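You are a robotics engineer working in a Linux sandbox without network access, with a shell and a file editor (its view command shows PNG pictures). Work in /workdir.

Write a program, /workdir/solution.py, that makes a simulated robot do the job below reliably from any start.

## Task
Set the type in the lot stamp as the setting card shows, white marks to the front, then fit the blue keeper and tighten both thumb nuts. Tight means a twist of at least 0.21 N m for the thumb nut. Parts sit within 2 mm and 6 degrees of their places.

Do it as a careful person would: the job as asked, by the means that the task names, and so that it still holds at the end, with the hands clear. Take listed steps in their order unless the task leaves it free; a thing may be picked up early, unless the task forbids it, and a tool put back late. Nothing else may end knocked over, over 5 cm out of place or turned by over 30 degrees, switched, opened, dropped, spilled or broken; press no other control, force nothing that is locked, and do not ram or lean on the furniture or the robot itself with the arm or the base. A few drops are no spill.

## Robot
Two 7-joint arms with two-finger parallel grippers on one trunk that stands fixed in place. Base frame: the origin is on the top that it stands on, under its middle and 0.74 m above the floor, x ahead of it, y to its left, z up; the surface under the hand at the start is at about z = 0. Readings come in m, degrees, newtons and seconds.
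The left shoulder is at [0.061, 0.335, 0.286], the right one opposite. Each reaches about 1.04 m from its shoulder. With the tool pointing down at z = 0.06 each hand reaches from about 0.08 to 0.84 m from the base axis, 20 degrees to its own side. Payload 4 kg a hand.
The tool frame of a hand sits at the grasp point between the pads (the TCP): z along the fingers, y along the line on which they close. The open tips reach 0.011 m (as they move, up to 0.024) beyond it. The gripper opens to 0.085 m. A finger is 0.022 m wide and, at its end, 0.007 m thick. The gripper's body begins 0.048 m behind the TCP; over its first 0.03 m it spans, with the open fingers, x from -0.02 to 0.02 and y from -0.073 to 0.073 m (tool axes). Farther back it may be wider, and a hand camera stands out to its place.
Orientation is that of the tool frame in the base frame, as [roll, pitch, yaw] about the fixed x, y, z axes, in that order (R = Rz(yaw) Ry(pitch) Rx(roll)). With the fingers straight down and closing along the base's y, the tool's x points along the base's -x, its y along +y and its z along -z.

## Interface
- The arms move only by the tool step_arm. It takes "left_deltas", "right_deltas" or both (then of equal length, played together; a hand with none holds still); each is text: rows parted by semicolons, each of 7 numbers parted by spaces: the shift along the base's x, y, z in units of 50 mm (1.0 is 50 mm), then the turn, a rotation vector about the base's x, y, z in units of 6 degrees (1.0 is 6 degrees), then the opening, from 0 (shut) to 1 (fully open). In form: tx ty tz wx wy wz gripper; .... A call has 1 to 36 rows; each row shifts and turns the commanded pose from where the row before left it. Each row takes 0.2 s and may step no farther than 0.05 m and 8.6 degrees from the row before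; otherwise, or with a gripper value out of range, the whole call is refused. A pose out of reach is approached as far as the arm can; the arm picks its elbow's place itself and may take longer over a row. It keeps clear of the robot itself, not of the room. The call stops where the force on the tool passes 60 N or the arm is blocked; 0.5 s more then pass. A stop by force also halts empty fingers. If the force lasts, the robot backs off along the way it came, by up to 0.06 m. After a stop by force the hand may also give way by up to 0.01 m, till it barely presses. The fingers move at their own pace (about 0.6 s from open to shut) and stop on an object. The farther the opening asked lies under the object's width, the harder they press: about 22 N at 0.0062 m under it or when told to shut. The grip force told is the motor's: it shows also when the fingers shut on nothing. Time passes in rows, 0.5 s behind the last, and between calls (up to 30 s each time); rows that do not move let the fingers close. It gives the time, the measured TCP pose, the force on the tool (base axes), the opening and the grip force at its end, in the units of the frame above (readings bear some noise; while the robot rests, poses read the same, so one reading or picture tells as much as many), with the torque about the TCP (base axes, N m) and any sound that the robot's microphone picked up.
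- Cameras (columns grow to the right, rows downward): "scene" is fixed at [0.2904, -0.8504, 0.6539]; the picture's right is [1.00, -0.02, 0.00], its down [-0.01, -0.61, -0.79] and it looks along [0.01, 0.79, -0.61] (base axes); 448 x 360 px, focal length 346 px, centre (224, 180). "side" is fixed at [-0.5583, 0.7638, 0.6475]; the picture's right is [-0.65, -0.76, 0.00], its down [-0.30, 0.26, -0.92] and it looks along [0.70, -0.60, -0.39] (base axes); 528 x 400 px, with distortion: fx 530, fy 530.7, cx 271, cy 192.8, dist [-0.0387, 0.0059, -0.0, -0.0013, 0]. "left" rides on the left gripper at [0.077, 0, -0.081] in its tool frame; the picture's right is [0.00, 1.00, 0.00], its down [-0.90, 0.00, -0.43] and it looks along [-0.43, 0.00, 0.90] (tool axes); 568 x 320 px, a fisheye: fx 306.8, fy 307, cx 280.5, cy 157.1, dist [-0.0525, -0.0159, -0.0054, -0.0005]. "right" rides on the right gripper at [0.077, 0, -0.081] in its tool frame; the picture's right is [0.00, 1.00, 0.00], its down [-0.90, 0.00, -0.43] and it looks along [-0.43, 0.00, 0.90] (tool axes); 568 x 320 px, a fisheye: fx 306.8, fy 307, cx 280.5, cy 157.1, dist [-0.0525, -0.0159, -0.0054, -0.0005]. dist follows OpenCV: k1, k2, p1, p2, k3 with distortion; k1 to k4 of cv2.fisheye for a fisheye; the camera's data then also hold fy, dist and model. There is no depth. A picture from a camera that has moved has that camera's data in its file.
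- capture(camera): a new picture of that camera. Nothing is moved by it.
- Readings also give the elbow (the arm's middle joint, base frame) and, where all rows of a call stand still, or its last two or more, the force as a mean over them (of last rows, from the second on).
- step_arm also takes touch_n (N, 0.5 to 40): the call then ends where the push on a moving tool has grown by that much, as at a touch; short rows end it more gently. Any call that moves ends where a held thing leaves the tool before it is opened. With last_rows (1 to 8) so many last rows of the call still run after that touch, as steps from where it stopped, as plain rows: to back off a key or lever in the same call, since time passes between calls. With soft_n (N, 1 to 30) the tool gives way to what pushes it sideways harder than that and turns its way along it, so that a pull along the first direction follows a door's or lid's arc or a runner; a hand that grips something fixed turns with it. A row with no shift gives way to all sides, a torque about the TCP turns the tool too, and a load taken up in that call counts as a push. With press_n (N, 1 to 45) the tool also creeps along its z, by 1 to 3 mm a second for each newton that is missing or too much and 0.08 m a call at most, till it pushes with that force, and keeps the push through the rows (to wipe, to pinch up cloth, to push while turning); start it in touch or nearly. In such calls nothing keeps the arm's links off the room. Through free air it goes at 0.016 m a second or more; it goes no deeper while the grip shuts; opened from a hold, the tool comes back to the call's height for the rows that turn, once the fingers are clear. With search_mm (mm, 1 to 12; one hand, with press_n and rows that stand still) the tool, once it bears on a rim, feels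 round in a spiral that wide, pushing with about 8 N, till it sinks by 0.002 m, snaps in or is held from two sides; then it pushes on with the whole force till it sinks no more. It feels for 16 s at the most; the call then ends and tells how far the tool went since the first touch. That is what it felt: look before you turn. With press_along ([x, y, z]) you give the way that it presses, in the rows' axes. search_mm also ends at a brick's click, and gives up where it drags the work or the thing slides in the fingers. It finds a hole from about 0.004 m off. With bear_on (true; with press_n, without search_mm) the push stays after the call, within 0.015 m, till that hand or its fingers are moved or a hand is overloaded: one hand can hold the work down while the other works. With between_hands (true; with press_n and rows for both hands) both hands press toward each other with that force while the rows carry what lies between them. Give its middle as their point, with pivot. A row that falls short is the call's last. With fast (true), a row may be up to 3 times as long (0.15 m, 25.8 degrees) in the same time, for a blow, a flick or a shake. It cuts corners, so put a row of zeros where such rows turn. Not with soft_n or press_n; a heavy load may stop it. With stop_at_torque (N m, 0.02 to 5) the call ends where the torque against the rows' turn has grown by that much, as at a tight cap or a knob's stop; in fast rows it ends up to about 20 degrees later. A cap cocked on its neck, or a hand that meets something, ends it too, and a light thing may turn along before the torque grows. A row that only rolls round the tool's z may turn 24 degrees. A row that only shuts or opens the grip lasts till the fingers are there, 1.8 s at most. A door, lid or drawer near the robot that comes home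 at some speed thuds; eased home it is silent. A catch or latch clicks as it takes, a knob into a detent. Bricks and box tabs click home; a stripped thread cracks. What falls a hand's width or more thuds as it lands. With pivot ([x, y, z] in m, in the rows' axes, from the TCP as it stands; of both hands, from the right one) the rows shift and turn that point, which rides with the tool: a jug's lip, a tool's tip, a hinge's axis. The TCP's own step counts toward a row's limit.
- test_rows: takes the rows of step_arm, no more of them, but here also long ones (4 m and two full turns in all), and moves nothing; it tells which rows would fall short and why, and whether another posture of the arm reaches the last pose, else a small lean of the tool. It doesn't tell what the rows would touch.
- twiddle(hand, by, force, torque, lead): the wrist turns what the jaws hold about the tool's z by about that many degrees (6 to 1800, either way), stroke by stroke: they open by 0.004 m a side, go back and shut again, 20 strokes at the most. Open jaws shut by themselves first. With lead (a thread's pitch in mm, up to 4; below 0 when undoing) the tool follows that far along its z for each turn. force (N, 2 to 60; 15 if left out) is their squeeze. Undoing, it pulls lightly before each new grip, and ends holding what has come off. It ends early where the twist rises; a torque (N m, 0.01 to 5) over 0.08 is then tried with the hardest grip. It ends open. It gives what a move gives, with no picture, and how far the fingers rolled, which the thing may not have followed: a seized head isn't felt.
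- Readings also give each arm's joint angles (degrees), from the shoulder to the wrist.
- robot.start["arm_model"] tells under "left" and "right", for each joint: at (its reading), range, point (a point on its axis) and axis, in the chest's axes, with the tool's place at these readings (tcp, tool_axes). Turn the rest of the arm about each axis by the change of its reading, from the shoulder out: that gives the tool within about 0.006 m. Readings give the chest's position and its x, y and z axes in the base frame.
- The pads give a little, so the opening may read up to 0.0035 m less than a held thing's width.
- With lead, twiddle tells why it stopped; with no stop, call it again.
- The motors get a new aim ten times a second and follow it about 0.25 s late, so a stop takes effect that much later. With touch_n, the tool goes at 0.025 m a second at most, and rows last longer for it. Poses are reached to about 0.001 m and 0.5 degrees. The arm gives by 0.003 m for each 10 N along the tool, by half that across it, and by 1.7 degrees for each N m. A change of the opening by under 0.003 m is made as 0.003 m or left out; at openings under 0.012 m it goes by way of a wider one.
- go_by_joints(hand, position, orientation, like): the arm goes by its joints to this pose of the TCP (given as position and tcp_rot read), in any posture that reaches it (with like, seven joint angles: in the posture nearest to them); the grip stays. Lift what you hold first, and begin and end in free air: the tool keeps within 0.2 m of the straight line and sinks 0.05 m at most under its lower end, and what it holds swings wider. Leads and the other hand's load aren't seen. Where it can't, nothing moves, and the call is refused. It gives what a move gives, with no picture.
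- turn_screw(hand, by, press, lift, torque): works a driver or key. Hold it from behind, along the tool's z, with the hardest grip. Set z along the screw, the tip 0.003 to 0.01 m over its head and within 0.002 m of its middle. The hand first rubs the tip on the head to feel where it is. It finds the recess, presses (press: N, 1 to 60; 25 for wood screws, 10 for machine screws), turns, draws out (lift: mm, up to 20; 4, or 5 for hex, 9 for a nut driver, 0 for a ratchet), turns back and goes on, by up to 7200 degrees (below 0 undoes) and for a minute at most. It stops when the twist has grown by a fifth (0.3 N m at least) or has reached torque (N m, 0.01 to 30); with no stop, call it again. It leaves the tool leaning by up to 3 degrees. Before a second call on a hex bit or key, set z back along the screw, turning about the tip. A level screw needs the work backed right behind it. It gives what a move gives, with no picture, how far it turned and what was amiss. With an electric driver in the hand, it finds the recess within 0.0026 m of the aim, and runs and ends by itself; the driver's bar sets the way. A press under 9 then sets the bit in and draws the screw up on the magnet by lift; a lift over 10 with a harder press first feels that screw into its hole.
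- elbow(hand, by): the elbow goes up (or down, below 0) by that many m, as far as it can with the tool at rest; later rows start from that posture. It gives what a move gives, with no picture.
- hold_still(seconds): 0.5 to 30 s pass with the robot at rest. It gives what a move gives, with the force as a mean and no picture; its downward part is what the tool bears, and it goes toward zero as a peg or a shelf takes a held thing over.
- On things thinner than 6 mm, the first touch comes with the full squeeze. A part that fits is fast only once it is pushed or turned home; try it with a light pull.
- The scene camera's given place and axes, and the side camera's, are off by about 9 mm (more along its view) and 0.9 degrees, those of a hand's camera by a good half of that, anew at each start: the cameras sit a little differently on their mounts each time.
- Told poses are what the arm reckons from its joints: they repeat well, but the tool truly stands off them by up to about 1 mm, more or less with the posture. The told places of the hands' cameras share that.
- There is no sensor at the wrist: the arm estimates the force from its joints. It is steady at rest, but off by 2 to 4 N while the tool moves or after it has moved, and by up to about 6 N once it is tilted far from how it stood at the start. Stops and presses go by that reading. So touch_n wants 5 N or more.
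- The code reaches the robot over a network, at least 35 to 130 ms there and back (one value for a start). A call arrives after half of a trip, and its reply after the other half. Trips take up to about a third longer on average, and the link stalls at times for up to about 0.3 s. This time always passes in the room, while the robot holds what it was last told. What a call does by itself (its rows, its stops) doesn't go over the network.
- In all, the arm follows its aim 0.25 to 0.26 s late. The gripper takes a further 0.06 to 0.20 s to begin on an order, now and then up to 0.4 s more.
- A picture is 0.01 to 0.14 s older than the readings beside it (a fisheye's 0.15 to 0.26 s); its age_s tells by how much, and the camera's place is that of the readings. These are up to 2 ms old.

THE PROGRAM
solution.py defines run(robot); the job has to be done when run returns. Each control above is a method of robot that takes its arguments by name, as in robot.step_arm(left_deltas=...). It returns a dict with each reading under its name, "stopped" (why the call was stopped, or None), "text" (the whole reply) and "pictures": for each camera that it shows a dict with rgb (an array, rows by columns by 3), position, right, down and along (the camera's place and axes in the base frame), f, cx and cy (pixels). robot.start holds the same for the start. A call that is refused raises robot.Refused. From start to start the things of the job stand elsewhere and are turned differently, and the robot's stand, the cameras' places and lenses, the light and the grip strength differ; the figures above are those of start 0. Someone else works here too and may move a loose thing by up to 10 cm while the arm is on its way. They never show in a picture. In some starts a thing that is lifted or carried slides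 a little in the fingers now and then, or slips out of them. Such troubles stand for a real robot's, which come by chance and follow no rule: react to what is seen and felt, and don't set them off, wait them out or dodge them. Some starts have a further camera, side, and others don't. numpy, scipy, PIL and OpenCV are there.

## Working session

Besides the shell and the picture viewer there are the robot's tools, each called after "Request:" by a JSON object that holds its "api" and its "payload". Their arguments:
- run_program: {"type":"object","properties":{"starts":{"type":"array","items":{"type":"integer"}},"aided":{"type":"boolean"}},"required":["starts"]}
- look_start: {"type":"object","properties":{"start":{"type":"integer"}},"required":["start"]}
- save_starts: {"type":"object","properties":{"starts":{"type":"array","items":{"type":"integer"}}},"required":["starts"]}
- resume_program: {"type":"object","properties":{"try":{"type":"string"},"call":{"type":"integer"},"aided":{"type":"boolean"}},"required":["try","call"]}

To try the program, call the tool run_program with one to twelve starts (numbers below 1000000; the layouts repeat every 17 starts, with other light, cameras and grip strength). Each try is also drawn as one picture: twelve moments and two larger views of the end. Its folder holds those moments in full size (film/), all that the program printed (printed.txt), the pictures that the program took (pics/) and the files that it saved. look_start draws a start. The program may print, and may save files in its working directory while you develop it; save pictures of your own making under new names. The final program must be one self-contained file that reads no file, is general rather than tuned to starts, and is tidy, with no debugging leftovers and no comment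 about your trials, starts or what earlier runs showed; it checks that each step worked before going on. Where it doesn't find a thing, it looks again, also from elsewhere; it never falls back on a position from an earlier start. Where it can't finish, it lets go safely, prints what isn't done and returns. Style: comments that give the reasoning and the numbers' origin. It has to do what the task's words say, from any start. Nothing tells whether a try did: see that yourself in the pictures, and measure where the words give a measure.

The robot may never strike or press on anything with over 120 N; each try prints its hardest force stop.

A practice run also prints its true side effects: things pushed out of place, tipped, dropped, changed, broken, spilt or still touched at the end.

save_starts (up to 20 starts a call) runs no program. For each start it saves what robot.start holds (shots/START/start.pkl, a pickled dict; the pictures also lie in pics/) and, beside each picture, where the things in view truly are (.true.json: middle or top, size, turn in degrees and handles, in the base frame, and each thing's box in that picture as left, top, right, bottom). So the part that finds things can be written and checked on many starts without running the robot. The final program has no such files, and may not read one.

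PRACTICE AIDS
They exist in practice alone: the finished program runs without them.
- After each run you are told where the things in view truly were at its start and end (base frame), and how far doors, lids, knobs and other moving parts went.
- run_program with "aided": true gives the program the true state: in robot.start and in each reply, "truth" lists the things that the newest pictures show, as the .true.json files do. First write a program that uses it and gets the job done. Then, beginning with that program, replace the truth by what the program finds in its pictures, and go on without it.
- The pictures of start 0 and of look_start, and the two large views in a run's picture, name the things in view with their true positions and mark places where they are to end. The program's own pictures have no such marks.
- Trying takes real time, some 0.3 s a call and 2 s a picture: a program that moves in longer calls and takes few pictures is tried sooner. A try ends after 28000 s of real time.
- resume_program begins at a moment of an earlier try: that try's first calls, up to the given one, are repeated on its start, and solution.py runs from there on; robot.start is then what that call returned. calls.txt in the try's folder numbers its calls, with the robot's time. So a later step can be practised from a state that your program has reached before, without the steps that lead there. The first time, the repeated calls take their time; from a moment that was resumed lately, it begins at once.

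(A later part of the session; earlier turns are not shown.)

View /workdir/m.png

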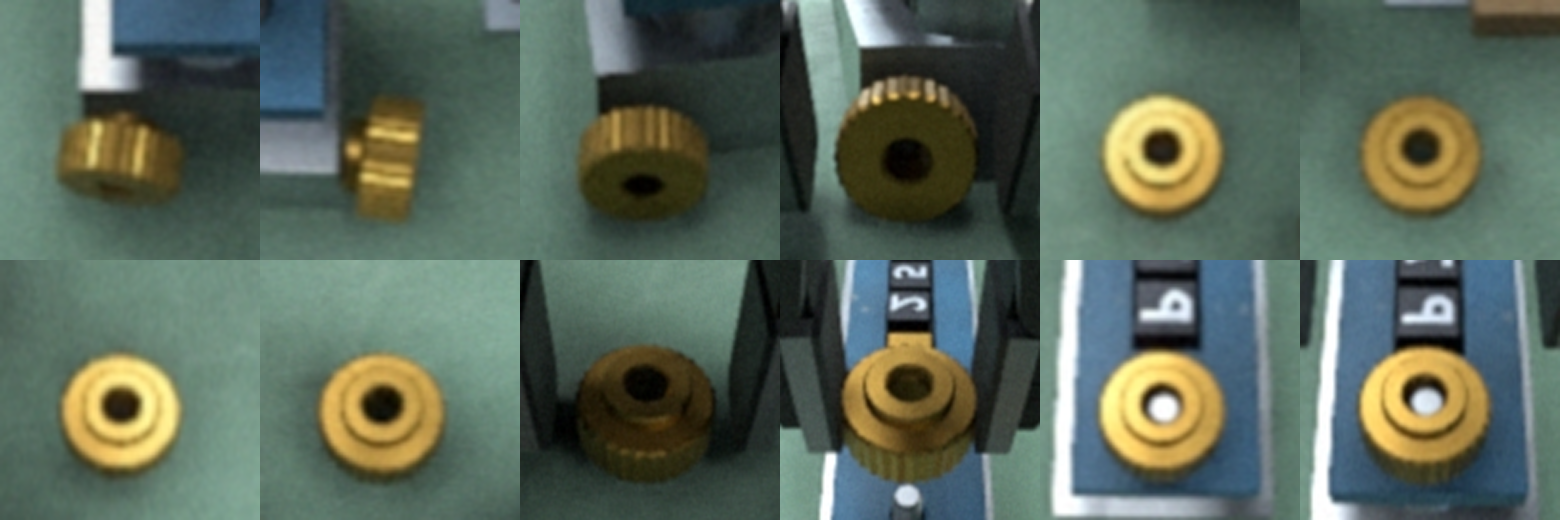

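```bash
cd /workdir && wc -l src/*.py && cat src/00_head.py src/10_geometry.py
```

```text
    16 src/00_head.py
   344 src/10_geometry.py
   556 src/20_vision.py
   383 src/30_arm.py
    88 src/40_room.py
   326 src/50_survey.py
   219 src/60_grasp.py
   477 src/70_job.py
  2409 total
"""Set the lot stamp: type and spacers as the card shows, then keeper and thumb nuts."""

import collections
import functools
import heapq
import itertools

import cv2
import numpy as np
from numpy.linalg import norm
from scipy.optimize import linear_sum_assignment
from scipy.spatial.transform import Rotation


class Trouble(Exception):
    """A step did not work; the caller may try another way."""


# --------------------------------------------------------------------------
# Poses: 4 x 4 matrices, lengths in metres, angles in degrees
# --------------------------------------------------------------------------

X, Y, Z = np.eye(3)


def pose(position=(0, 0, 0), rotation=np.eye(3)):
    result = np.eye(4)
    result[:3, :3], result[:3, 3] = rotation, position
    return result


def shift(x=0.0, y=0.0, z=0.0):
    return pose((x, y, z))


def rotation_of(vector):
    return cv2.Rodrigues(np.asarray(vector, float))[0]


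def turn(axis, degrees):
    return pose(rotation=rotation_of(np.radians(degrees) * np.asarray(axis, float)))


def nudge(six):
    """The pose made of a shift and a rotation vector (radians)."""
    return pose(six[:3], rotation_of(six[3:6]))


def inverse(frame):
    return pose(-frame[:3, 3] @ frame[:3, :3], frame[:3, :3].T)


def carry(frame, points):
    """Points given in a frame, expressed in that frame's parent."""
    return np.asarray(points, float) @ frame[:3, :3].T + frame[:3, 3]


def difference(start, end):
    """Shift and rotation vector, in the parent's axes, that lead from start to end."""
    spin = Rotation.from_matrix(end[:3, :3] @ start[:3, :3].T).as_rotvec()
    return end[:3, 3] - start[:3, 3], spin


def advance(start, move, spin):
    return pose(start[:3, 3] + move, rotation_of(spin) @ start[:3, :3])


def between(start, end, stride, swing):
    """Poses on the straight way to end, at most stride metres and swing degrees apart."""
    move, spin = difference(start, end)
    count = int(np.ceil(max(norm(move) / stride, np.degrees(norm(spin)) / swing, 1e-6)))
    return [advance(start, move * k / count, spin * k / count) for k in range(1, count + 1)]


def levelled(frame, z=0.0):
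    """The upright pose at height z with this frame's place and heading."""
    return flat(*frame[:2, 3], heading(frame), z)


def at_height(frame, z):
    return shift(z=z - frame[2, 3]) @ frame


def heading(frame):
    return np.degrees(np.arctan2(frame[1, 0], frame[0, 0]))


def lean(frame):
    """Angle between a frame's z and the vertical."""
    return np.degrees(np.arccos(np.clip(frame[2, 2], -1, 1)))


def flat(x, y, yaw=0.0, z=0.0):
    return shift(x, y, z) @ turn(Z, yaw)


def apart(one, other):
    """The distance between two frames as seen from above."""
    return norm(one[:2, 3] - other[:2, 3])


# Turns an upright frame into a tool that points down, its camera on the +x side.
DOWN = turn(X, 180)


class Shape:
    """A rigid thing: solids that collide and hide, and edges that pictures show."""

    def __init__(self, boxes=(), posts=(), lines=(), rings=(), spacing=0.003):
        """boxes: (low corner, high corner); posts: upright cylinders (x, y, radius,
        bottom, top); lines: (end, end); rings: level circles (x, y, z, radius)."""
        self.boxes = [(np.array(low, float), np.array(high, float)) for low, high in boxes]
        self.posts = list(posts)
        points, tangents = [np.zeros((0, 3))], [np.zeros((0, 3))]
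        for a, b in lines:
            a, b = np.array(a, float), np.array(b, float)
            length = norm(b - a)
            # Stay off the corners, where two edges blur into one another.
            end = min(0.0015 / length, 0.5)
            steps = np.linspace(end, 1 - end, max(1, round(length / spacing)))
            points.append(a + steps[:, None] * (b - a))
            tangents.append(np.tile((b - a) / length, (len(steps), 1)))
        for x, y, z, radius in rings:
            angle = np.linspace(0, 2 * np.pi, max(12, round(6.3 * radius / spacing)), False)
            cos, sin = np.cos(angle), np.sin(angle)
            points.append(np.column_stack([x + radius * cos, y + radius * sin, z + 0 * cos]))
            tangents.append(np.column_stack([-sin, cos, 0 * cos]))
        self.points, self.tangents = np.vstack(points), np.vstack(tangents)
        self.hulls = self.solids()
        self.corners = np.vstack(self.hulls)
        self.middle = (self.corners.min(0) + self.corners.max(0)) / 2
        self.radius = norm(self.corners - self.middle, axis=1).max()

    def core(self):
        """Points that lie over 2.5 mm deep inside the solids."""
        low, high = self.corners.min(0) + 0.003, self.corners.max(0) - 0.003
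        grid = np.array(list(itertools.product(*map(np.arange, low, high, [0.0035] * 3))))
        return grid[self.distance(grid) < -0.0025]

    def span(self, frame):
        """The lowest and the highest level that the shape reaches at frame."""
        levels = carry(frame, self.corners)[:, 2]
        return levels.min(), levels.max()

    def distance(self, points):
        """Signed distance of points (own frame) from the solids."""
        best = np.full(points.shape[:-1], np.inf)
        gaps = [np.maximum(low - points, points - high) for low, high in self.boxes]
        for x, y, radius, bottom, top in self.posts:
            outward = np.hypot(points[..., 0] - x, points[..., 1] - y) - radius
            upward = np.maximum(bottom - points[..., 2], points[..., 2] - top)
            gaps.append(np.stack([outward, upward], -1))
        for gap in gaps:
            outside = norm(np.maximum(gap, 0), axis=-1)
            best = np.minimum(best, outside + np.minimum(gap.max(-1), 0))
        return best

    def hides(self, eye, points, grow):
        """Which points (own frame) lie behind the solids, grown by so much, seen from eye."""
        ray = points - eye + 1e-12
        hidden = np.zeros(len(points), bool)
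        for low, high in self.boxes:
            a, b = (low - grow - eye) / ray, (high + grow - eye) / ray
            enter, leave = np.minimum(a, b).max(1), np.maximum(a, b).min(1)
            hidden |= (enter < leave) & (enter < 1) & (leave > 0)
        for x, y, radius, bottom, top in self.posts:
            offset = eye[:2] - (x, y)
            square = (ray[:, :2] ** 2).sum(1)
            middle = -(ray[:, :2] @ offset) / square
            half = np.sqrt(np.maximum(
                middle ** 2 - (offset @ offset - (radius + grow) ** 2) / square, 0))
            a, b = (bottom - grow - eye[2]) / ray[:, 2], (top + grow - eye[2]) / ray[:, 2]
            enter = np.maximum(middle - half, np.minimum(a, b))
            leave = np.minimum(middle + half, np.maximum(a, b))
            hidden |= (enter < leave) & (enter < 1) & (leave > 0)
        return hidden

    def solids(self):
        """For each solid, points whose convex hull it is."""
        circle = np.linspace(0, 2 * np.pi, 16, False)
        return ([np.array(list(itertools.product(*zip(low, high)))) for low, high in self.boxes]
                + [np.array([(x + radius * np.cos(a), y + radius * np.sin(a), z)
                             for a in circle for z in (bottom, top)])
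                   for x, y, radius, bottom, top in self.posts])


def block(length, width, bottom, top, x=0.0, y=0.0):
    return (x - length / 2, y - width / 2, bottom), (x + length / 2, y + width / 2, top)


def rectangle(length, width, z, x=0.0, y=0.0):
    corners = [(x + a * length / 2, y + b * width / 2, z)
               for a, b in ((-1, -1), (1, -1), (1, 1), (-1, 1))]
    return list(zip(corners, corners[1:] + corners[:1]))


def uprights(length, width, bottom, top):
    return [((x, y, bottom), (x, y, top))
            for x in (-length / 2, length / 2) for y in (-width / 2, width / 2)]


# --------------------------------------------------------------------------
# The parts. Their sizes were measured by fitting these outlines to hand-camera
# pictures. Each frame has its origin under the part's middle, x along the row
# of type from pocket 1 to pocket 12, y to the back and z up.
# --------------------------------------------------------------------------

CHASE_TOP, BOSS_TOP, STUD_TOP, POCKET_FLOOR = 0.0326, 0.046, 0.066, 0.020
POCKETS = (np.arange(12) - 5.5) * 0.017
STUDS = (-0.122, 0.122)
CHASE_SOLIDS = dict(
    boxes=[block(0.280, 0.056, 0, CHASE_TOP)],
    posts=[post for x in STUDS
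           for post in ((x, 0, 0.0125, 0, BOSS_TOP), (x, 0, 0.004, 0, STUD_TOP))])
CHASE_OUTLINE = Shape(**CHASE_SOLIDS, lines=rectangle(0.280, 0.056, CHASE_TOP), spacing=0.004)
FULL_CHASE = Shape(**CHASE_SOLIDS, lines=rectangle(0.280, 0.056, CHASE_TOP),
                   rings=[(x, 0, *ring) for x in STUDS
                          for ring in ((BOSS_TOP, 0.0125), (STUD_TOP, 0.004))])
CHASE = Shape(
    **CHASE_SOLIDS,
    lines=rectangle(0.280, 0.056, CHASE_TOP)
    + [line for x in POCKETS for line in rectangle(0.0148, 0.0208, CHASE_TOP, x)],
    rings=[(x, 0, BOSS_TOP, 0.0125) for x in STUDS])

SHANK = (0.014, 0.020, 0.026)       # of type and spacers: along the row, across it, height
HEAD_WIDTH = 0.015


def slug(height):
    """A piece of type or a spacer: a shank with two shoulders and a narrower head."""
    thick, wide, shoulder = SHANK
    half = [(wide / 2, 0), (wide / 2, shoulder), (HEAD_WIDTH / 2, shoulder),
            (HEAD_WIDTH / 2, height)]
    profile = half + [(-y, z) for y, z in half[::-1]]
    lines = [((-thick / 2, y, z), (thick / 2, y, z)) for y, z in profile]
    lines += [((x, *a), (x, *b)) for a, b in zip(profile, profile[1:] + profile[:1])
              for x in (-thick / 2, thick / 2)]
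    return Shape([block(thick, wide, 0, shoulder), block(thick, HEAD_WIDTH, 0, height)],
                 lines=lines, spacing=0.0015)


TYPE_HEIGHT, SPACER_HEIGHT = 0.038, 0.034
TYPE, SPACER = slug(TYPE_HEIGHT), slug(SPACER_HEIGHT)

HOLDER_FLOOR, HOLDER_TOP = 0.008, 0.016
HOLDER_SEATS = (np.arange(5) - 2) * 0.042
HOLDER = Shape([block(0.206, 0.040, 0, HOLDER_TOP)], spacing=0.004,
               lines=rectangle(0.206, 0.040, HOLDER_TOP) + rectangle(0.206, 0.040, 0))

KEEPER_WIDTH, KEEPER_THICK = 0.044, 0.008
KEEPER_TOP = BOSS_TOP + KEEPER_THICK


def plate(bottom):
    """The keeper: a bar with a slot for the heads of the type and a hole for each stud."""
    top = bottom + KEEPER_THICK
    return Shape([block(0.276, 0.0135, bottom, top, y=y) for y in (-0.01525, 0.01525)]
                 + [block(0.0345, KEEPER_WIDTH, bottom, top, x=x) for x in (-0.12075, 0.12075)],
                 lines=[line for z in (bottom, top) for line
                        in rectangle(0.276, KEEPER_WIDTH, z) + rectangle(0.207, 0.017, z)],
                 rings=[(x, 0, top, 0.0052) for x in STUDS])


KEEPER, COVERED_CHASE = plate(0), plate(BOSS_TOP)

# What shows of a stud once the keeper is on: its end, and the hole that it comes out of.
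STUD_END = Shape(posts=[(0, 0, 0.004, KEEPER_TOP, STUD_TOP - 0.0004),
                        (0, 0, 0.005, KEEPER_TOP, KEEPER_TOP)])

NUT_WIDTH, NUT_HEIGHT = 0.028, 0.016
NUT = Shape(posts=[(0, 0, NUT_WIDTH / 2, 0, NUT_HEIGHT)], spacing=0.002,
            rings=[(0, 0, z, r) for z in (0, NUT_HEIGHT) for r in (0.0134, 0.0049)])

# The heights at which a part can rest flat: bench, holder, chase and the tops of set type.
LEVELS = np.array([0, HOLDER_FLOOR, HOLDER_TOP, POCKET_FLOOR, CHASE_TOP, BOSS_TOP,
                   KEEPER_TOP, POCKET_FLOOR + TYPE_HEIGHT + 0.001])

# The card leans back by 30 degrees. Its frame has its origin in the middle of the lower
# edge, y up the sheet and z out of it; the solid takes in the prop behind it.
CARD_STANCE = shift(z=0.0057) @ turn(X, 60)
CELLS, CELL_SIZE = (np.arange(12) - 5.5) * 0.0327, (0.0305, 0.044)
FRONT_ROW, MIRRORED_ROW = 0.081, 0.177
CARD = Shape([block(0.420, 0.306, -0.17, 0, y=0.147)], spacing=0.008,
             lines=rectangle(0.420, 0.300, 0, y=0.150)
             + [line for x, y in itertools.product(CELLS, (FRONT_ROW, MIRRORED_ROW))
                for line in rectangle(*CELL_SIZE, 0, x, y)])


class Thing:
    """A shape at a pose in the base frame."""

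    def __init__(self, shape, frame, name=""):
        self.shape, self.frame, self.name = shape, frame, name
        self.glyph = None       # of a piece of type: its sign, as the card prints it,
        self.face = None        # its face, as seen between the fingers,
        self.tumbled = False    # and whether its front has yet to be found
        self.set_aside = False  # whether it has been put on a free spot for a better grasp

    @property
    def middle(self):
        return carry(self.frame, self.shape.middle)

    def distance(self, points):
        return self.shape.distance(carry(inverse(self.frame), points))

    def hides(self, eye, points, grow):
        back = inverse(self.frame)
        return self.shape.hides(carry(back, eye), carry(back, points), grow)


# --------------------------------------------------------------------------
# The gripper, in its tool frame
# --------------------------------------------------------------------------

FULL_OPENING = 0.085


def tip_reach(opening):
    """How far the fingertips reach past the TCP: 11 mm when open, 24 mm when shut,
    on the arc of a 62 mm link."""
    return 0.024 - 0.062 + np.sqrt(0.062 ** 2 - (opening / 2 - 0.0045) ** 2)


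def finger_boxes(opening):
    """Pad, finger back and linkage on either side, as (low corner, high corner)."""
    tip, gap = tip_reach(opening), opening / 2
    one_side = [((-0.011, gap, tip - 0.038), (0.011, gap + 0.007, tip)),
                ((-0.008, gap + 0.004, tip - 0.040), (0.008, gap + 0.014, tip - 0.012)),
                ((-0.018, gap, -0.060), (0.018, gap + 0.036, tip - 0.034))]
    return one_side + [((low[0], -high[1], low[2]), (high[0], -low[1], high[2]))
                       for low, high in one_side]


def box_points(low, high, spacing):
    """Points all over a box's surface."""
    axes = [np.linspace(a, b, int(np.ceil((b - a) / spacing)) + 1) for a, b in zip(low, high)]
    grid = np.array(list(itertools.product(*axes)))
    return grid[(np.isclose(grid, low) | np.isclose(grid, high)).any(1)]


# The rest of the hand, as the side camera shows it, with about 5 mm to spare: knuckle
# housing, camera block, cable block, the wrist's own camera and the wrist.
HAND_BODY = np.vstack(
    [box_points(low, high, 0.013) for low, high in (
        ((-0.025, -0.065, -0.080), (0.025, 0.065, -0.045)),
        ((0.050, -0.025, -0.122), (0.107, 0.025, -0.072)),
        ((-0.063, -0.020, -0.125), (-0.040, 0.020, -0.070)),
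        ((0.040, -0.050, -0.175), (0.085, 0.050, -0.135)))]
    + [[(0.048 * np.cos(a), 0.048 * np.sin(a), z) for a in np.linspace(0, 2 * np.pi, 20, False)]
       for z in np.r_[-0.31:-0.2:0.03, -0.19:-0.07:0.014]])


@functools.lru_cache
def hand_points(opening):
    """Points over the whole hand; close together on the pads, which work in tight places."""
    boxes = finger_boxes(opening)
    return np.vstack([box_points(low, high, spacing)
                      for (low, high), spacing in zip(boxes, (0.0056, 0.008, 0.013) * 2)]
                     + [HAND_BODY])
```

```bash
cd /workdir && cat src/20_vision.py
```

```text
# --------------------------------------------------------------------------
# Pictures and outline fitting
# --------------------------------------------------------------------------

# Colours as log(red / green) + i log(blue / green), less the same for the bench's mat:
# that takes out both the light's strength and the camera's cast. Medians over many pictures.
GREY, WOOD, BRASS, BLUE = 0.18 + 0.14j, 0.39 - 0.09j, 0.38 - 0.52j, -0.15 + 0.32j
COLOURS = {TYPE: GREY, SPACER: BRASS, NUT: BRASS, KEEPER: BLUE}


def camera_pose(picture):
    axes = np.column_stack([picture["right"], picture["down"], picture["along"]])
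    left, _, right = np.linalg.svd(axes)
    return pose(picture["position"], left @ right)


class View:
    """One picture of a hand camera, with the state of that hand."""

    def __init__(self, picture, arm, opening):
        self.rgb = np.asarray(picture["rgb"], np.float32)
        self.arm, self.opening = arm, opening
        self.told = camera_pose(picture)
        self.tool = self.told @ inverse(arm.mount)
        self.focal = np.array([picture["f"], picture.get("fy", picture["f"])])
        self.centre = np.array([picture["cx"], picture["cy"]])
        self.warp = np.r_[np.asarray(picture["dist"])[3::-1], 1.0]
        self.clear = self.clear_pixels()
        red, green, blue = cv2.split(np.log(cv2.GaussianBlur(self.rgb, (0, 0), 0.8) + 4))
        tint = red - green + 1j * (blue - green)
        # The mat is the bright one of the green things; the wall behind it is a dark green.
        mat = (tint.real < -0.12) & (tint.imag < -0.02) & (self.clear > 0)
        mat = mat & (green > np.percentile(green[mat], 80) - 0.5) if mat.any() else self.clear > 0
        self.tint = tint - np.median(tint.real[mat]) - 1j * np.median(tint.imag[mat])
        self.light = green - np.median(green[mat])

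    @property
    def camera(self):
        return self.told @ self.arm.mount_error

    @property
    def eye(self):
        return self.camera[:3, 3]

    def project(self, points, camera=None):
        """Pixels of points in the base frame, by OpenCV's fisheye model."""
        local = carry(inverse(self.camera if camera is None else camera), points)
        radius = np.hypot(local[..., 0], local[..., 1]) + 1e-12
        # Beyond 80 degrees the model's polynomial would fold back into the picture.
        angle = np.minimum(np.arctan2(radius, local[..., 2]), 1.4)
        scale = angle * np.polyval(self.warp, angle ** 2) / radius
        return self.centre + self.focal * local[..., :2] * scale[..., None]

    def rays(self, pixels):
        """Unit directions in the base frame of pixels."""
        offset = (np.asarray(pixels, float) - self.centre) / self.focal
        radius = norm(offset, axis=-1) + 1e-12
        angle = radius
        for _ in range(8):
            angle = np.minimum(radius / np.polyval(self.warp, angle ** 2), 1.4)
        local = np.concatenate([offset * (np.sin(angle) / radius)[..., None],
                                np.cos(angle)[..., None]], -1)
        return local @ self.camera[:3, :3].T

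    def on_level(self, pixels, z):
        """Where the pixels' rays meet the level plane at height z."""
        rays = self.rays(pixels)
        return self.eye + rays * ((z - self.eye[2]) / np.minimum(rays[..., 2], -1e-3))[..., None]

    def clear_pixels(self):
        """1 where the picture shows the room: not the fingers, the rim or the dark corners."""
        rows, columns = self.rgb.shape[:2]
        mask = np.zeros((rows, columns), np.float32)
        cv2.circle(mask, (round(self.centre[0]), round(self.centre[1])), 290, 1, -1)
        mask[:3], mask[-3:], mask[:, :3], mask[:, -3:] = 0, 0, 0, 0
        grow = self.arm.mount_doubt
        for low, high in finger_boxes(self.opening):
            corners = Shape([(np.array(low) - grow, np.array(high) + grow)]).corners
            pixels = self.project(carry(self.tool, corners)).round().astype(np.int32)
            cv2.fillConvexPoly(mask, cv2.convexHull(pixels), 0)
        return mask

    def shows(self, colour):
        """For each pixel, from -1 if it is not of that colour to 1 if it is; 0 if hidden."""
        ratio = self.tint / colour
        # Brass and wood lie 40 degrees of hue apart; paper, steel and type all count as grey.
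        share = np.clip(1.2 * ratio.real, 0, 1) * (
            np.abs(np.angle(ratio)) < np.radians(30 if colour == GREY else 20))
        if colour == BRASS:
            # A highlight clips its red and green, but leaves it less blue than anything white.
            share[(self.rgb[..., 1] > 235) & (self.tint.imag < -0.05)] = 1
        return ((2 * share - 1) * self.clear).astype(np.float32)

    def sees(self, points, others=()):
        """Which points are in the clear part of the picture and behind none of the others."""
        seen = sample(self.clear, self.project(points), cv2.INTER_NEAREST) > 0
        for other in others:
            seen &= ~other.hides(self.eye, points, 0.0008)
        return seen

    def paint(self, points, image=None):
        return sample(self.rgb if image is None else image, self.project(points))


def sample(image, pixels, method=cv2.INTER_LINEAR):
    """An image's values at an array of (column, row) pixels; 0 outside it."""
    pixels = np.asarray(pixels, np.float32)
    count = pixels.size // 2
    # OpenCV takes a map of at most 32767 rows and columns.
    table = np.zeros((count // 1024 + 1, 1024, 2), np.float32)
    table.reshape(-1, 2)[:count] = pixels.reshape(-1, 2)
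    values = cv2.remap(image, table, None, method)
    values = values.reshape(-1, *image.shape[2:])[:count]
    return values.reshape(*pixels.shape[:-1], *image.shape[2:])


class Edges:
    """The edges of a thing as found in one view, within reach pixels of where they should be."""

    def __init__(self, view, shape, frame, reach, others=()):
        points = carry(frame, shape.points)
        seen = view.sees(points, others)
        seen &= ~Thing(shape, frame).hides(view.eye, points, -0.0001)
        points, tangents = points[seen], shape.tangents[seen] @ frame[:3, :3].T
        pixels = view.project(points)
        along = view.project(points + 1e-4 * tangents) - pixels
        along /= norm(along, axis=1, keepdims=True) + 1e-12
        normal = np.column_stack([-along[:, 1], along[:, 0]])

        # The colour profile across each edge, averaged over 4 px along it against the grain.
        steps = np.arange(-reach - 1, reach + 1.01, 0.25)
        across = pixels[:, None] + steps[None, :, None] * normal[:, None]
        profile = np.mean([sample(view.rgb, across + k * along[:, None], cv2.INTER_CUBIC)
                           for k in (-1.5, -0.5, 0.5, 1.5)], 0)
        slope, steps = norm(profile[:, 4:] - profile[:, :-4], axis=2), steps[2:-2]
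        peaks = np.zeros_like(slope)
        peaks[:, 1:-1] = (slope[:, 1:-1] >= slope[:, :-2]) & (slope[:, 1:-1] > slope[:, 2:])
        # The strongest step wins, with a leaning to the nearer ones.
        merit = slope * peaks * np.exp(-0.5 * (steps / (0.8 * reach)) ** 2)
        index, best = np.arange(len(points)), np.clip(merit.argmax(1), 1, len(steps) - 2)
        before, top, after = (slope[index, best + k] for k in (-1, 0, 1))
        vertex = np.clip(0.5 * (before - after) / (before - 2 * top + after - 1e-9), -1, 1)
        offset = steps[best] + 0.25 * vertex
        found = (top > 7) & (peaks[index, best] > 0)    # grain makes steps of up to 7 levels

        self.view, self.expected = view, len(points)
        self.points, self.normal = shape.points[seen][found], normal[found]
        self.pixels = pixels[found] + offset[found, None] * self.normal

    def errors(self, frame, camera=None):
        pixels = self.view.project(carry(frame, self.points), camera)
        return ((pixels - self.pixels) * self.normal).sum(1)


def adjust(errors, values, spread, scale):
    """Robust least squares. spread is each value's prior deviation from 0 (0 keeps it fixed);
    errors much above scale pixels count as wrong matches."""
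    values, spread = np.array(values, float), np.asarray(spread, float)
    free = np.flatnonzero(spread > 0)
    for _ in range(4):
        base = errors(values)
        slopes = np.column_stack([(errors(values + 1e-6 * np.eye(len(values))[k]) - base) / 1e-6
                                  for k in free])
        weighted = slopes.T / (1 + (base / scale) ** 2)
        prior = 1 / spread[free] ** 2
        values[free] -= np.linalg.solve(weighted @ slopes + np.diag(prior),
                                        weighted @ base + prior * values[free])
    return values


def loose(x=0.0, y=0.0, z=0.0, roll=0.0, pitch=0.0, yaw=0.0):
    """How far a pose may be off, along and about three axes (metres, degrees)."""
    return np.r_[x, y, z, np.radians([roll, pitch, yaw])]


def support_of(errors, found):
    """The share of the visible edge points that lie within a pixel of an edge in the pictures."""
    return (np.abs(errors) < 1).sum() / max(sum(edges.expected for edges in found), 20)


def fit(shape, frame, views, spread, reaches=(4, 2.5, 1.5, 1.5), others=(), pivot=None):
    """Move a shape onto its edges in the views, about a pivot (a pose; its own frame if left
    out). Gives the new frame and its support."""
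    pivot = frame if pivot is None else pivot
    local, change = inverse(pivot) @ frame, np.zeros(6)
    for reach in reaches:
        found = [Edges(view, shape, pivot @ nudge(change) @ local, reach, others)
                 for view in views]

        def errors(values):
            moved = pivot @ nudge(values) @ local
            return np.concatenate([edges.errors(moved) for edges in found])

        change = adjust(errors, change, spread, reach / 4)
    return pivot @ nudge(change) @ local, support_of(errors(change), found)


def calibrate(arm, chase, views):
    """Find how the arm's camera truly sits on its mount, together with the chase's pose,
    from views of the chase from several sides. Gives that pose and the fit's support."""
    # The mount is told to about 5 mm and half a degree; twice that leaves it free.
    spread = np.r_[loose(0.010, 0.010, 0.015, 1, 1, 1), loose(0.02, 0.02, 0.0002, 0, 0, 5)]
    stages = [(CHASE_OUTLINE, 10), (CHASE_OUTLINE, 5), (CHASE, 3), (CHASE, 2), (CHASE, 1.5)]

    def errors(values):
        return np.concatenate([edges.errors(chase @ nudge(values[6:]),
                                            edges.view.told @ nudge(values)) for edges in found])

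    # From over half a pocket off the fit settles on the wrong pockets, so it gets nine starts.
    results = []
    for offset in itertools.product((0, -0.008, 0.008), (0, -0.008, 0.008), [0]):
        drift = np.mean([view.told[:3, :3] @ offset for view in views], 0) @ chase[:3, :3]
        values = np.r_[offset, 0, 0, 0, drift[:2], 0, 0, 0, 0]
        for shape, reach in stages:
            arm.mount_error = nudge(values)
            found = [Edges(view, shape, chase @ nudge(values[6:]), reach) for view in views]
            values = adjust(errors, values, spread, reach / 4)
        results.append((support_of(errors(values), found), values))
    support, values = max(results, key=lambda result: result[0])
    arm.mount_error = nudge(values)
    return chase @ nudge(values[6:]), support


def find_bars(views, colour, size, level, yaws=range(0, 180, 3), open_back=False):
    """Flat rectangles of a colour and size (length, width) at a level, the clearest first,
    as (contrast, frame); contrast is 1 for a whole one with other colours all round it.
    With open_back the colour may go on behind the rectangle."""
    cell, rim = 0.004, 0.016
    (length, width), origin = size, np.array([-0.2, -0.9])
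    grid = origin + cell * np.stack(np.meshgrid(np.arange(300), np.arange(450)), -1)
    points = np.dstack([grid, np.full(grid.shape[:2], level)])
    total, weight = 0, 0.1
    for view in views:
        # Steep, near views are sharper, and less is hidden in them.
        trust = norm(points - view.eye, axis=2) ** -4
        total = total + trust * view.paint(points, view.shows(colour))
        weight = weight + trust * view.paint(points, view.clear)
    plan = (total / weight).astype(np.float32)

    steps = cell * np.arange(-round(length / cell / 2) - 8, round(length / cell / 2) + 9)
    offsets = steps[None] + 1j * steps[:, None]
    contrasts = []
    for yaw in yaws:
        local = offsets * np.exp(-1j * np.radians(yaw))
        outside = np.maximum(np.abs(local.real) - length / 2, np.abs(local.imag) - width / 2)
        inside = np.clip(0.5 - outside / cell, 0, 1)
        ring = (outside > cell) & (outside < rim + cell) & ((local.imag < 0) | (not open_back))
        contrasts.append(cv2.filter2D(plan, -1, inside / inside.sum() - ring / ring.sum()) / 2)
    best, angle = np.max(contrasts, 0), np.argmax(contrasts, 0)
    bars = []
    while best.max() > 0.3 and len(bars) < 6:
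        peak = np.unravel_index(best.argmax(), best.shape)
        bars.append((best[peak], flat(*grid[peak], yaws[angle[peak]])))
        local = np.abs(carry(inverse(bars[-1][1]), points))
        best[(local[..., 0] < 0.8 * length) & (local[..., 1] < width)] = 0
    return bars


def ramp(values, zero, one):
    return np.clip((values - zero) / (one - zero), 0, 1)


def silhouette(view, thing):
    """1 where a view shows a thing. The fisheye bends its edges, so they are taken in bits."""
    mask = np.zeros_like(view.light)
    for hull in thing.shape.hulls:
        points = carry(thing.frame, np.linspace(hull[:, None], hull[None], 5).reshape(-1, 3))
        cv2.fillConvexPoly(mask, cv2.convexHull(view.project(points).round().astype(np.int32)), 1)
    return mask


def appearance(view, shape, known):
    """For each pixel, from -1 to 1, how much it looks like a part of this shape; 0 where that
    cannot be told, as on the known things of that colour."""
    image = view.shows(COLOURS[shape])
    if shape is TYPE:
        # Red over blue is 0.5 for wood, and green is 0.17 weaker in grey than in the mat.
        grey = (ramp(np.abs(view.tint.real - view.tint.imag), 0.35, 0.2)
                * ramp(view.tint.real + view.tint.imag, 0.1, 0.24))
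        # Type is darker than paper, once its white signs are taken out. The chase's steel is
        # bright or dull with the way it is seen, so on that it is the contrast that counts.
        light = cv2.morphologyEx(view.light, cv2.MORPH_OPEN,
                                 cv2.getStructuringElement(cv2.MORPH_ELLIPSE, (9, 9)))
        span = np.ones((int(0.035 * view.focal[0] / view.eye[2]),) * 2)
        for chase in (thing for thing in known if thing.shape is CHASE):
            light -= silhouette(view, chase) * (cv2.morphologyEx(light, cv2.MORPH_CLOSE, span) - 0.4)
        # Its flanks are near black, and take their hue from what is beside them.
        share = np.maximum(grey * ramp(light, 0.2, -0.4), ramp(view.light, -1.0, -1.5))
        image = ((2 * share - 1) * view.clear).astype(np.float32)
    for thing in known:
        if COLOURS.get(thing.shape) == COLOURS[shape]:
            image[(cv2.dilate(silhouette(view, thing), np.ones((3, 3))) > 0) & (image > 0)] = 0
    return image


def short_things(view, image):
    """An image without what is over 70 mm long, like the bench's edge: no small part is."""
    half = int(0.035 * view.focal[0] / view.eye[2])
    long = np.zeros_like(image)
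    for angle in np.radians(range(0, 180, 12)):
        end = np.round(half * np.array([np.cos(angle), np.sin(angle)])).astype(int)
        stick = cv2.line(np.zeros((2 * half + 1,) * 2, np.uint8), half - end, half + end, 1)
        long = np.maximum(long, cv2.dilate(cv2.erode(image, stick), stick[::-1, ::-1]))
    return image - long


def blobs(views, images, points, others):
    """At each point, how clearly the images show a patch of a small part's size there."""
    total, count = 0, 0.4
    for view, image in zip(views, images):
        scale = view.focal[0] / view.eye[2]
        fine, coarse = (cv2.GaussianBlur(image, (0, 0), size * scale) for size in (0.005, 0.014))
        trust = view.sees(points, others) * (view.eye[2] / norm(points - view.eye, axis=1)) ** 2
        total, count = total + trust * view.paint(points, fine - coarse), count + trust
    return total / count


def lattice(middle, reach, step, levels):
    steps = np.arange(-reach, reach + step / 2, step)
    return np.stack(np.meshgrid(middle[0] + steps, middle[1] + steps, levels), -1).reshape(-1, 3)


def match(shape, frames, moves, views, images):
    """For the shape at each of the frames (which share their middle) shifted by each of the
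    moves, by how much the images are stronger within its silhouette than just outside, times the
    root of its area in metres: one that is too large then does as badly as one too small."""
    covers = np.zeros((len(frames), len(moves)))
    middle = carry(frames[0], shape.middle)
    for view, image in zip(views, images):
        scale = view.focal[0] / norm(middle - view.eye)
        centre, places = view.project(middle), view.project(middle + moves)
        half = int(1.3 * scale * shape.radius) + 7
        margin = int(np.abs(places - centre).max()) + 2
        window = cv2.getRectSubPix(image, (2 * (half + margin) + 1,) * 2, tuple(centre))
        for frame, cover in zip(frames, covers):
            stencil = np.zeros((2 * half + 1,) * 2, np.float32)
            for hull in shape.hulls:
                pixels = (view.project(carry(frame, hull)) - centre + half) * 16
                cv2.fillConvexPoly(stencil, cv2.convexHull(pixels.astype(np.int32)), 1, shift=4)
            ring = cv2.dilate(stencil, np.ones((9, 9))) - stencil
            stencil = (stencil / stencil.sum() - ring / ring.sum()) * np.sqrt(stencil.sum())
            overlap = cv2.matchTemplate(window, stencil, cv2.TM_CCORR)
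            cover += sample(overlap, places - centre + margin) / scale / len(views)
    return covers


def stances(shape):
    """The turns in which a part may come to rest, in groups: one for each side that it can lie
    flat on, and a last one in which it needs a prop."""
    if shape is KEEPER:
        # One end on a stud tilts it by 14 degrees; its heading is roughly known.
        return [[turn(Z, yaw) @ turn(Y, pitch) @ turn(X, roll) for yaw in (-4, -2, 0, 2, 4)
                 for pitch in pitches for roll in rolls]
                for pitches, rolls in (([0], [0]), (range(-16, 17, 4), range(-60, 61, 15)))]

    def all_round(tilt, roll, count):
        return [turn(Z, yaw) @ turn(X, tilt) @ turn(Z, roll)
                for yaw in np.linspace(0, 360, count, False)]

    if shape is NUT:
        return [all_round(0, 0, 1), all_round(90, 0, 24),
                [stance for tilt in (15, 30, 50, 70) for stance in all_round(tilt, 0, 12)]]
    return [*(all_round(*side, 24) for side in ((0, 0), (90, 0), (90, 90), (180, 0))),
            [stance for tilt in range(18, 180, 18) for roll in range(0, 180, 30)
             for stance in all_round(tilt, roll, round(22 * np.sin(np.radians(tilt))))]]


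def is_sunk(part, known):
    """Whether a part would be inside another thing. Chase and holders are open down the middle."""
    for thing in known:
        local = carry(inverse(thing.frame) @ part.frame, part.shape.core)
        solid = (np.abs(local[:, 1]) > SHANK[1] / 2) | (thing.shape not in (CHASE, HOLDER))
        if (solid & (thing.shape.distance(local) < 0)).any():
            return True
    return False


def candidates(shape, place, views, images, known):
    """The poses near a place in which the shape's silhouette fits best, and for each whether it
    needs a prop: many of those that do, and a few for each side and each level top."""
    reach, groups = 0.03 if shape is KEEPER else 0.012, stances(shape)
    for group in groups:
        propped, frames = group is groups[-1], [place @ stance @ shift(*-shape.middle)
                                                for stance in group]
        rises = LEVELS - shape.span(frames[0])[0]
        for heights in ([reach * np.linspace(-1, 1, 11)] if propped
                        else rises[np.abs(rises) < 2 * reach, None]):
            moves = lattice((0, 0), reach, reach / 10, heights)
            covers = match(shape, frames, moves, views, images)
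            parts = (Thing(shape, pose(moves[covers[index].argmax()]) @ frames[index])
                     for index in np.argsort(-covers.max(1)))
            for part in itertools.islice((part for part in parts if not is_sunk(part, known)),
                                         16 if propped else 3):
                yield part, propped


def recognise(shapes, place, views, known):
    """The part near a place (a pose) that best explains the views; how clearly it stands out
    in them (0 to 1); and the support of its outline."""
    images = [appearance(view, shapes[0], known) for view in views]
    if KEEPER not in shapes:
        points = lattice(place[:2, 3], 0.024, 0.003, np.arange(0.006, 0.085, 0.003))
        patches = blobs(views, [np.maximum(image, 0) for image in images], points, ())
        place = pose(points[patches.argmax()])
    results = []
    for shape in shapes:
        for part, propped in candidates(shape, place, views, images, known):
            spread = loose(0.004, 0.004, 0.003 * propped, 10 * propped, 10 * propped, 10)
            part.frame, support = fit(shape, part.frame, views, spread, others=known,
                                      pivot=pose(part.middle))
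            # The small parts show about as much as a square of 25 mm.
            cover = match(shape, [part.frame], np.zeros((1, 3)), views, images)[0, 0] / 0.05
            results.append((part, cover, support, propped))
    most = max([0.1] + [result[1] for result in results])
    # A propped pose has more freedom to fit by chance, so it must do clearly better.
    return max(results, key=lambda r: 2 * r[1] / most + r[2] - 0.12 * r[3],
               default=(None, 0, 0))[:3]


PRINT_STEP = 0.00025    # what a pixel measures in a straightened picture of a face
# Where a piece of type bears its white mark and its mirrored face; z points out of each.
MARK, FACE = shift(0, -SHANK[1] / 2, 0.019) @ turn(X, 90), shift(z=TYPE_HEIGHT + 0.001)


def straighten(view, face, width, height, step=PRINT_STEP, image=None):
    """A flat face (a frame, z out of it) as seen from straight in front."""
    across, up = (step * (np.arange(n) - (n - 1) / 2) for n in (round(width / step),
                                                                round(height / step)))
    grid = np.stack(np.meshgrid(across, -up, [0]), -1)[:, :, 0]
    return view.paint(carry(face, grid), image)


def card_glyph(view, cell):
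    """The white sign in one of the card's cells, cut to its bounds; None for a spacer's cell."""
    size = (CELL_SIZE[0] - 0.004, CELL_SIZE[1] - 0.008, 0.0004)
    if straighten(view, cell, *size, view.shows(BRASS)).mean() > 0:
        return None
    grey = straighten(view, cell, *size).mean(2)
    dark, bright = np.percentile(grey, (20, 98))
    grey = np.clip((grey - dark) / (bright - dark + 1e-6), 0, 1).astype(np.float32)
    count, labels, stats, _ = cv2.connectedComponentsWithStats((grey > 0.5).astype(np.uint8))
    if count < 2:
        raise Trouble("a cell of the card is blank")
    x, y, width, height, _ = stats[1 + stats[1:, 4].argmax()]
    return grey[y:y + height, x:x + width]


def faces(view, face, others=()):
    """How squarely a view shows a face of 10 mm; 0 if that is edge on, turned away or hidden."""
    ray = view.eye - face[:3, 3]
    square = ray @ face[:3, 2] / norm(ray)
    rim = carry(face, lattice((0, 0), 0.005, 0.005, [0.001]))
    return square if square > 0.27 and view.sees(rim, others).all() else 0


def print_match(view, face, sign, height):
    """How well a face shows a sign of that height, -1 to 1. Fonts differ in width, and a
    slanting view smears the sign along its height and may show it 3 mm too high or low."""
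    patch, scores = straighten(view, face, 0.0155, 0.020).mean(2).astype(np.float32), []
    for stretch in (0.8, 0.9, 1.0, 1.1):
        rows = round(height / PRINT_STEP)
        columns = min(round(stretch * rows * sign.shape[1] / sign.shape[0]), 48)
        template = np.zeros((56, 50), np.float32)
        top, left = (56 - rows) // 2, (50 - columns) // 2
        template[top:top + rows, left:left + columns] = cv2.resize(sign, (columns, rows))
        template = cv2.GaussianBlur(template, (0, 0), 1.5, sigmaY=1.5 / faces(view, face))
        scores.append(cv2.matchTemplate(patch, template, cv2.TM_CCOEFF_NORMED).max())
    return max(scores)


def resemblance(glyph, frame, views):
    """How well a piece of type at frame shows a sign, -1 to 1. Its mirrored face is seen
    better, but the mark is in the card's own font, so the two count alike."""
    means = []
    for face, sign, height in (frame @ MARK, glyph, 0.0100), (frame @ FACE, glyph[:, ::-1], 0.0117):
        seen = [view for view in views if faces(view, face)]
        weights = [(faces(view, face) / norm(view.eye - face[:3, 3])) ** 2 for view in seen]
        if seen:
            means.append(np.average([print_match(view, face, sign, height) for view in seen],
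                                    weights=weights))
    return np.mean(means or 0)


def marking(frame, views, others):
    """Above 0 if a piece of type has its white mark where frame says, below 0 if on the other
    side, 0 if neither side shows. The face cannot tell: some signs look alike both ways."""
    evidence = 0
    for view, way in itertools.product(views, (1, -1)):
        side = frame @ turn(Z, 90 - 90 * way) @ MARK
        mark, ground = (straighten(view, side, *size, image=view.light)
                        for size in ((0.009, 0.010), (0.013, 0.013)))
        # In log brightness a mark stands out by 0.6 to 1.8, the grain of a back by about 0.25.
        contrast = np.percentile(mark, 95) - np.percentile(ground, 10)
        evidence += way * faces(view, side, others) * np.clip(contrast - 0.55, -0.25, 0.25)
    return evidence


def face_of(view, frame, length=0.012, width=0.013):
    return straighten(view, frame @ FACE, length, width, image=view.light)


def follow_face(face, frame, view):
    """Where a piece of type is that should be at frame, by an earlier picture of its face;
    and how well that matches, up to 1."""
    for _ in range(2):
        scores = cv2.matchTemplate(face_of(view, frame, 0.032, 0.017), face, cv2.TM_CCOEFF_NORMED)
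        row, column = np.unravel_index(scores.argmax(), scores.shape) - np.add(scores.shape, -1) / 2
        move = frame[:3, :3] @ (column, -row, 0) * PRINT_STEP
        # In a slanting view a slide downward looks like a shift towards the camera. Parts slide
        # the way their weight pulls, so a marked shift that way is taken for a slide.
        ray = (frame @ FACE)[:3, 3] + move - view.eye
        along = ray * -(move[:2] @ ray[:2]) / (ray[:2] @ ray[:2])
        frame = pose(move + along * (along[2] < -0.0009)) @ frame
    return frame, scores.max()


def find_stud(view, frame):
    """How far a stud is from where a frame under it says; None if that is over 7 mm.
    Its whole outline against the blue keeper counts, since its top may look like its side."""
    moves = lattice((0, 0), 0.007, 0.00025, [0])
    # The nut in the fingers comes right up to the stud in the picture, and must not count.
    brass = cv2.dilate(view.shows(BRASS), np.ones((3, 3))) > 0
    steel = np.clip(1 - (view.tint / BLUE).real, 0, 1) * ~brass
    cover = match(STUD_END, [frame], moves, [view], [steel.astype(np.float32)])[0]
    # It shows as much as a square of 4 to 6 mm would, the keeper's edges under 3 mm.
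    return moves[cover.argmax()] if cover.max() > 0.0033 else None


def darkness(frame, views, others):
    """How dark the flanks of a piece of type at frame are: 1 for black, 0 for the mat's
    brightness. In a picture they have under a third of that, an empty pocket over half."""
    flank = [(SHANK[0] / 2 + 0.0002, y, z) for y in (-0.005, 0, 0.005)
             for z in np.arange(0.003, 0.036, 0.004)]
    light = [np.zeros(0)]
    for view, way in itertools.product(views, (0, 180)):
        side = frame @ turn(Z, way)
        ray = view.eye - side[:3, 3]
        if ray @ side[:3, 0] > 0.25 * norm(ray):
            points = carry(side, flank)
            light.append(view.paint(points, view.light)[view.sees(points, others)])
    light = np.concatenate(light)
    return 1 - np.exp(np.median(light)) if len(light) > 5 else 1


def likeness(part, frame, views, others=()):
    """How clearly the views show the part at frame, up to 1: standing type by its sign, the
    rest by colour."""
    if part.shape is TYPE and lean(frame) < 25 and not part.tumbled:
        return min(resemblance(part.glyph, frame, views), darkness(frame, views, others))
    points = carry(frame, part.shape.core)
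    shares = np.concatenate([
        view.paint(points, appearance(view, part.shape, ()))[view.sees(points, others)]
        for view in views])
    return np.maximum(shares, 0).sum() / max(len(shares), 1)
```

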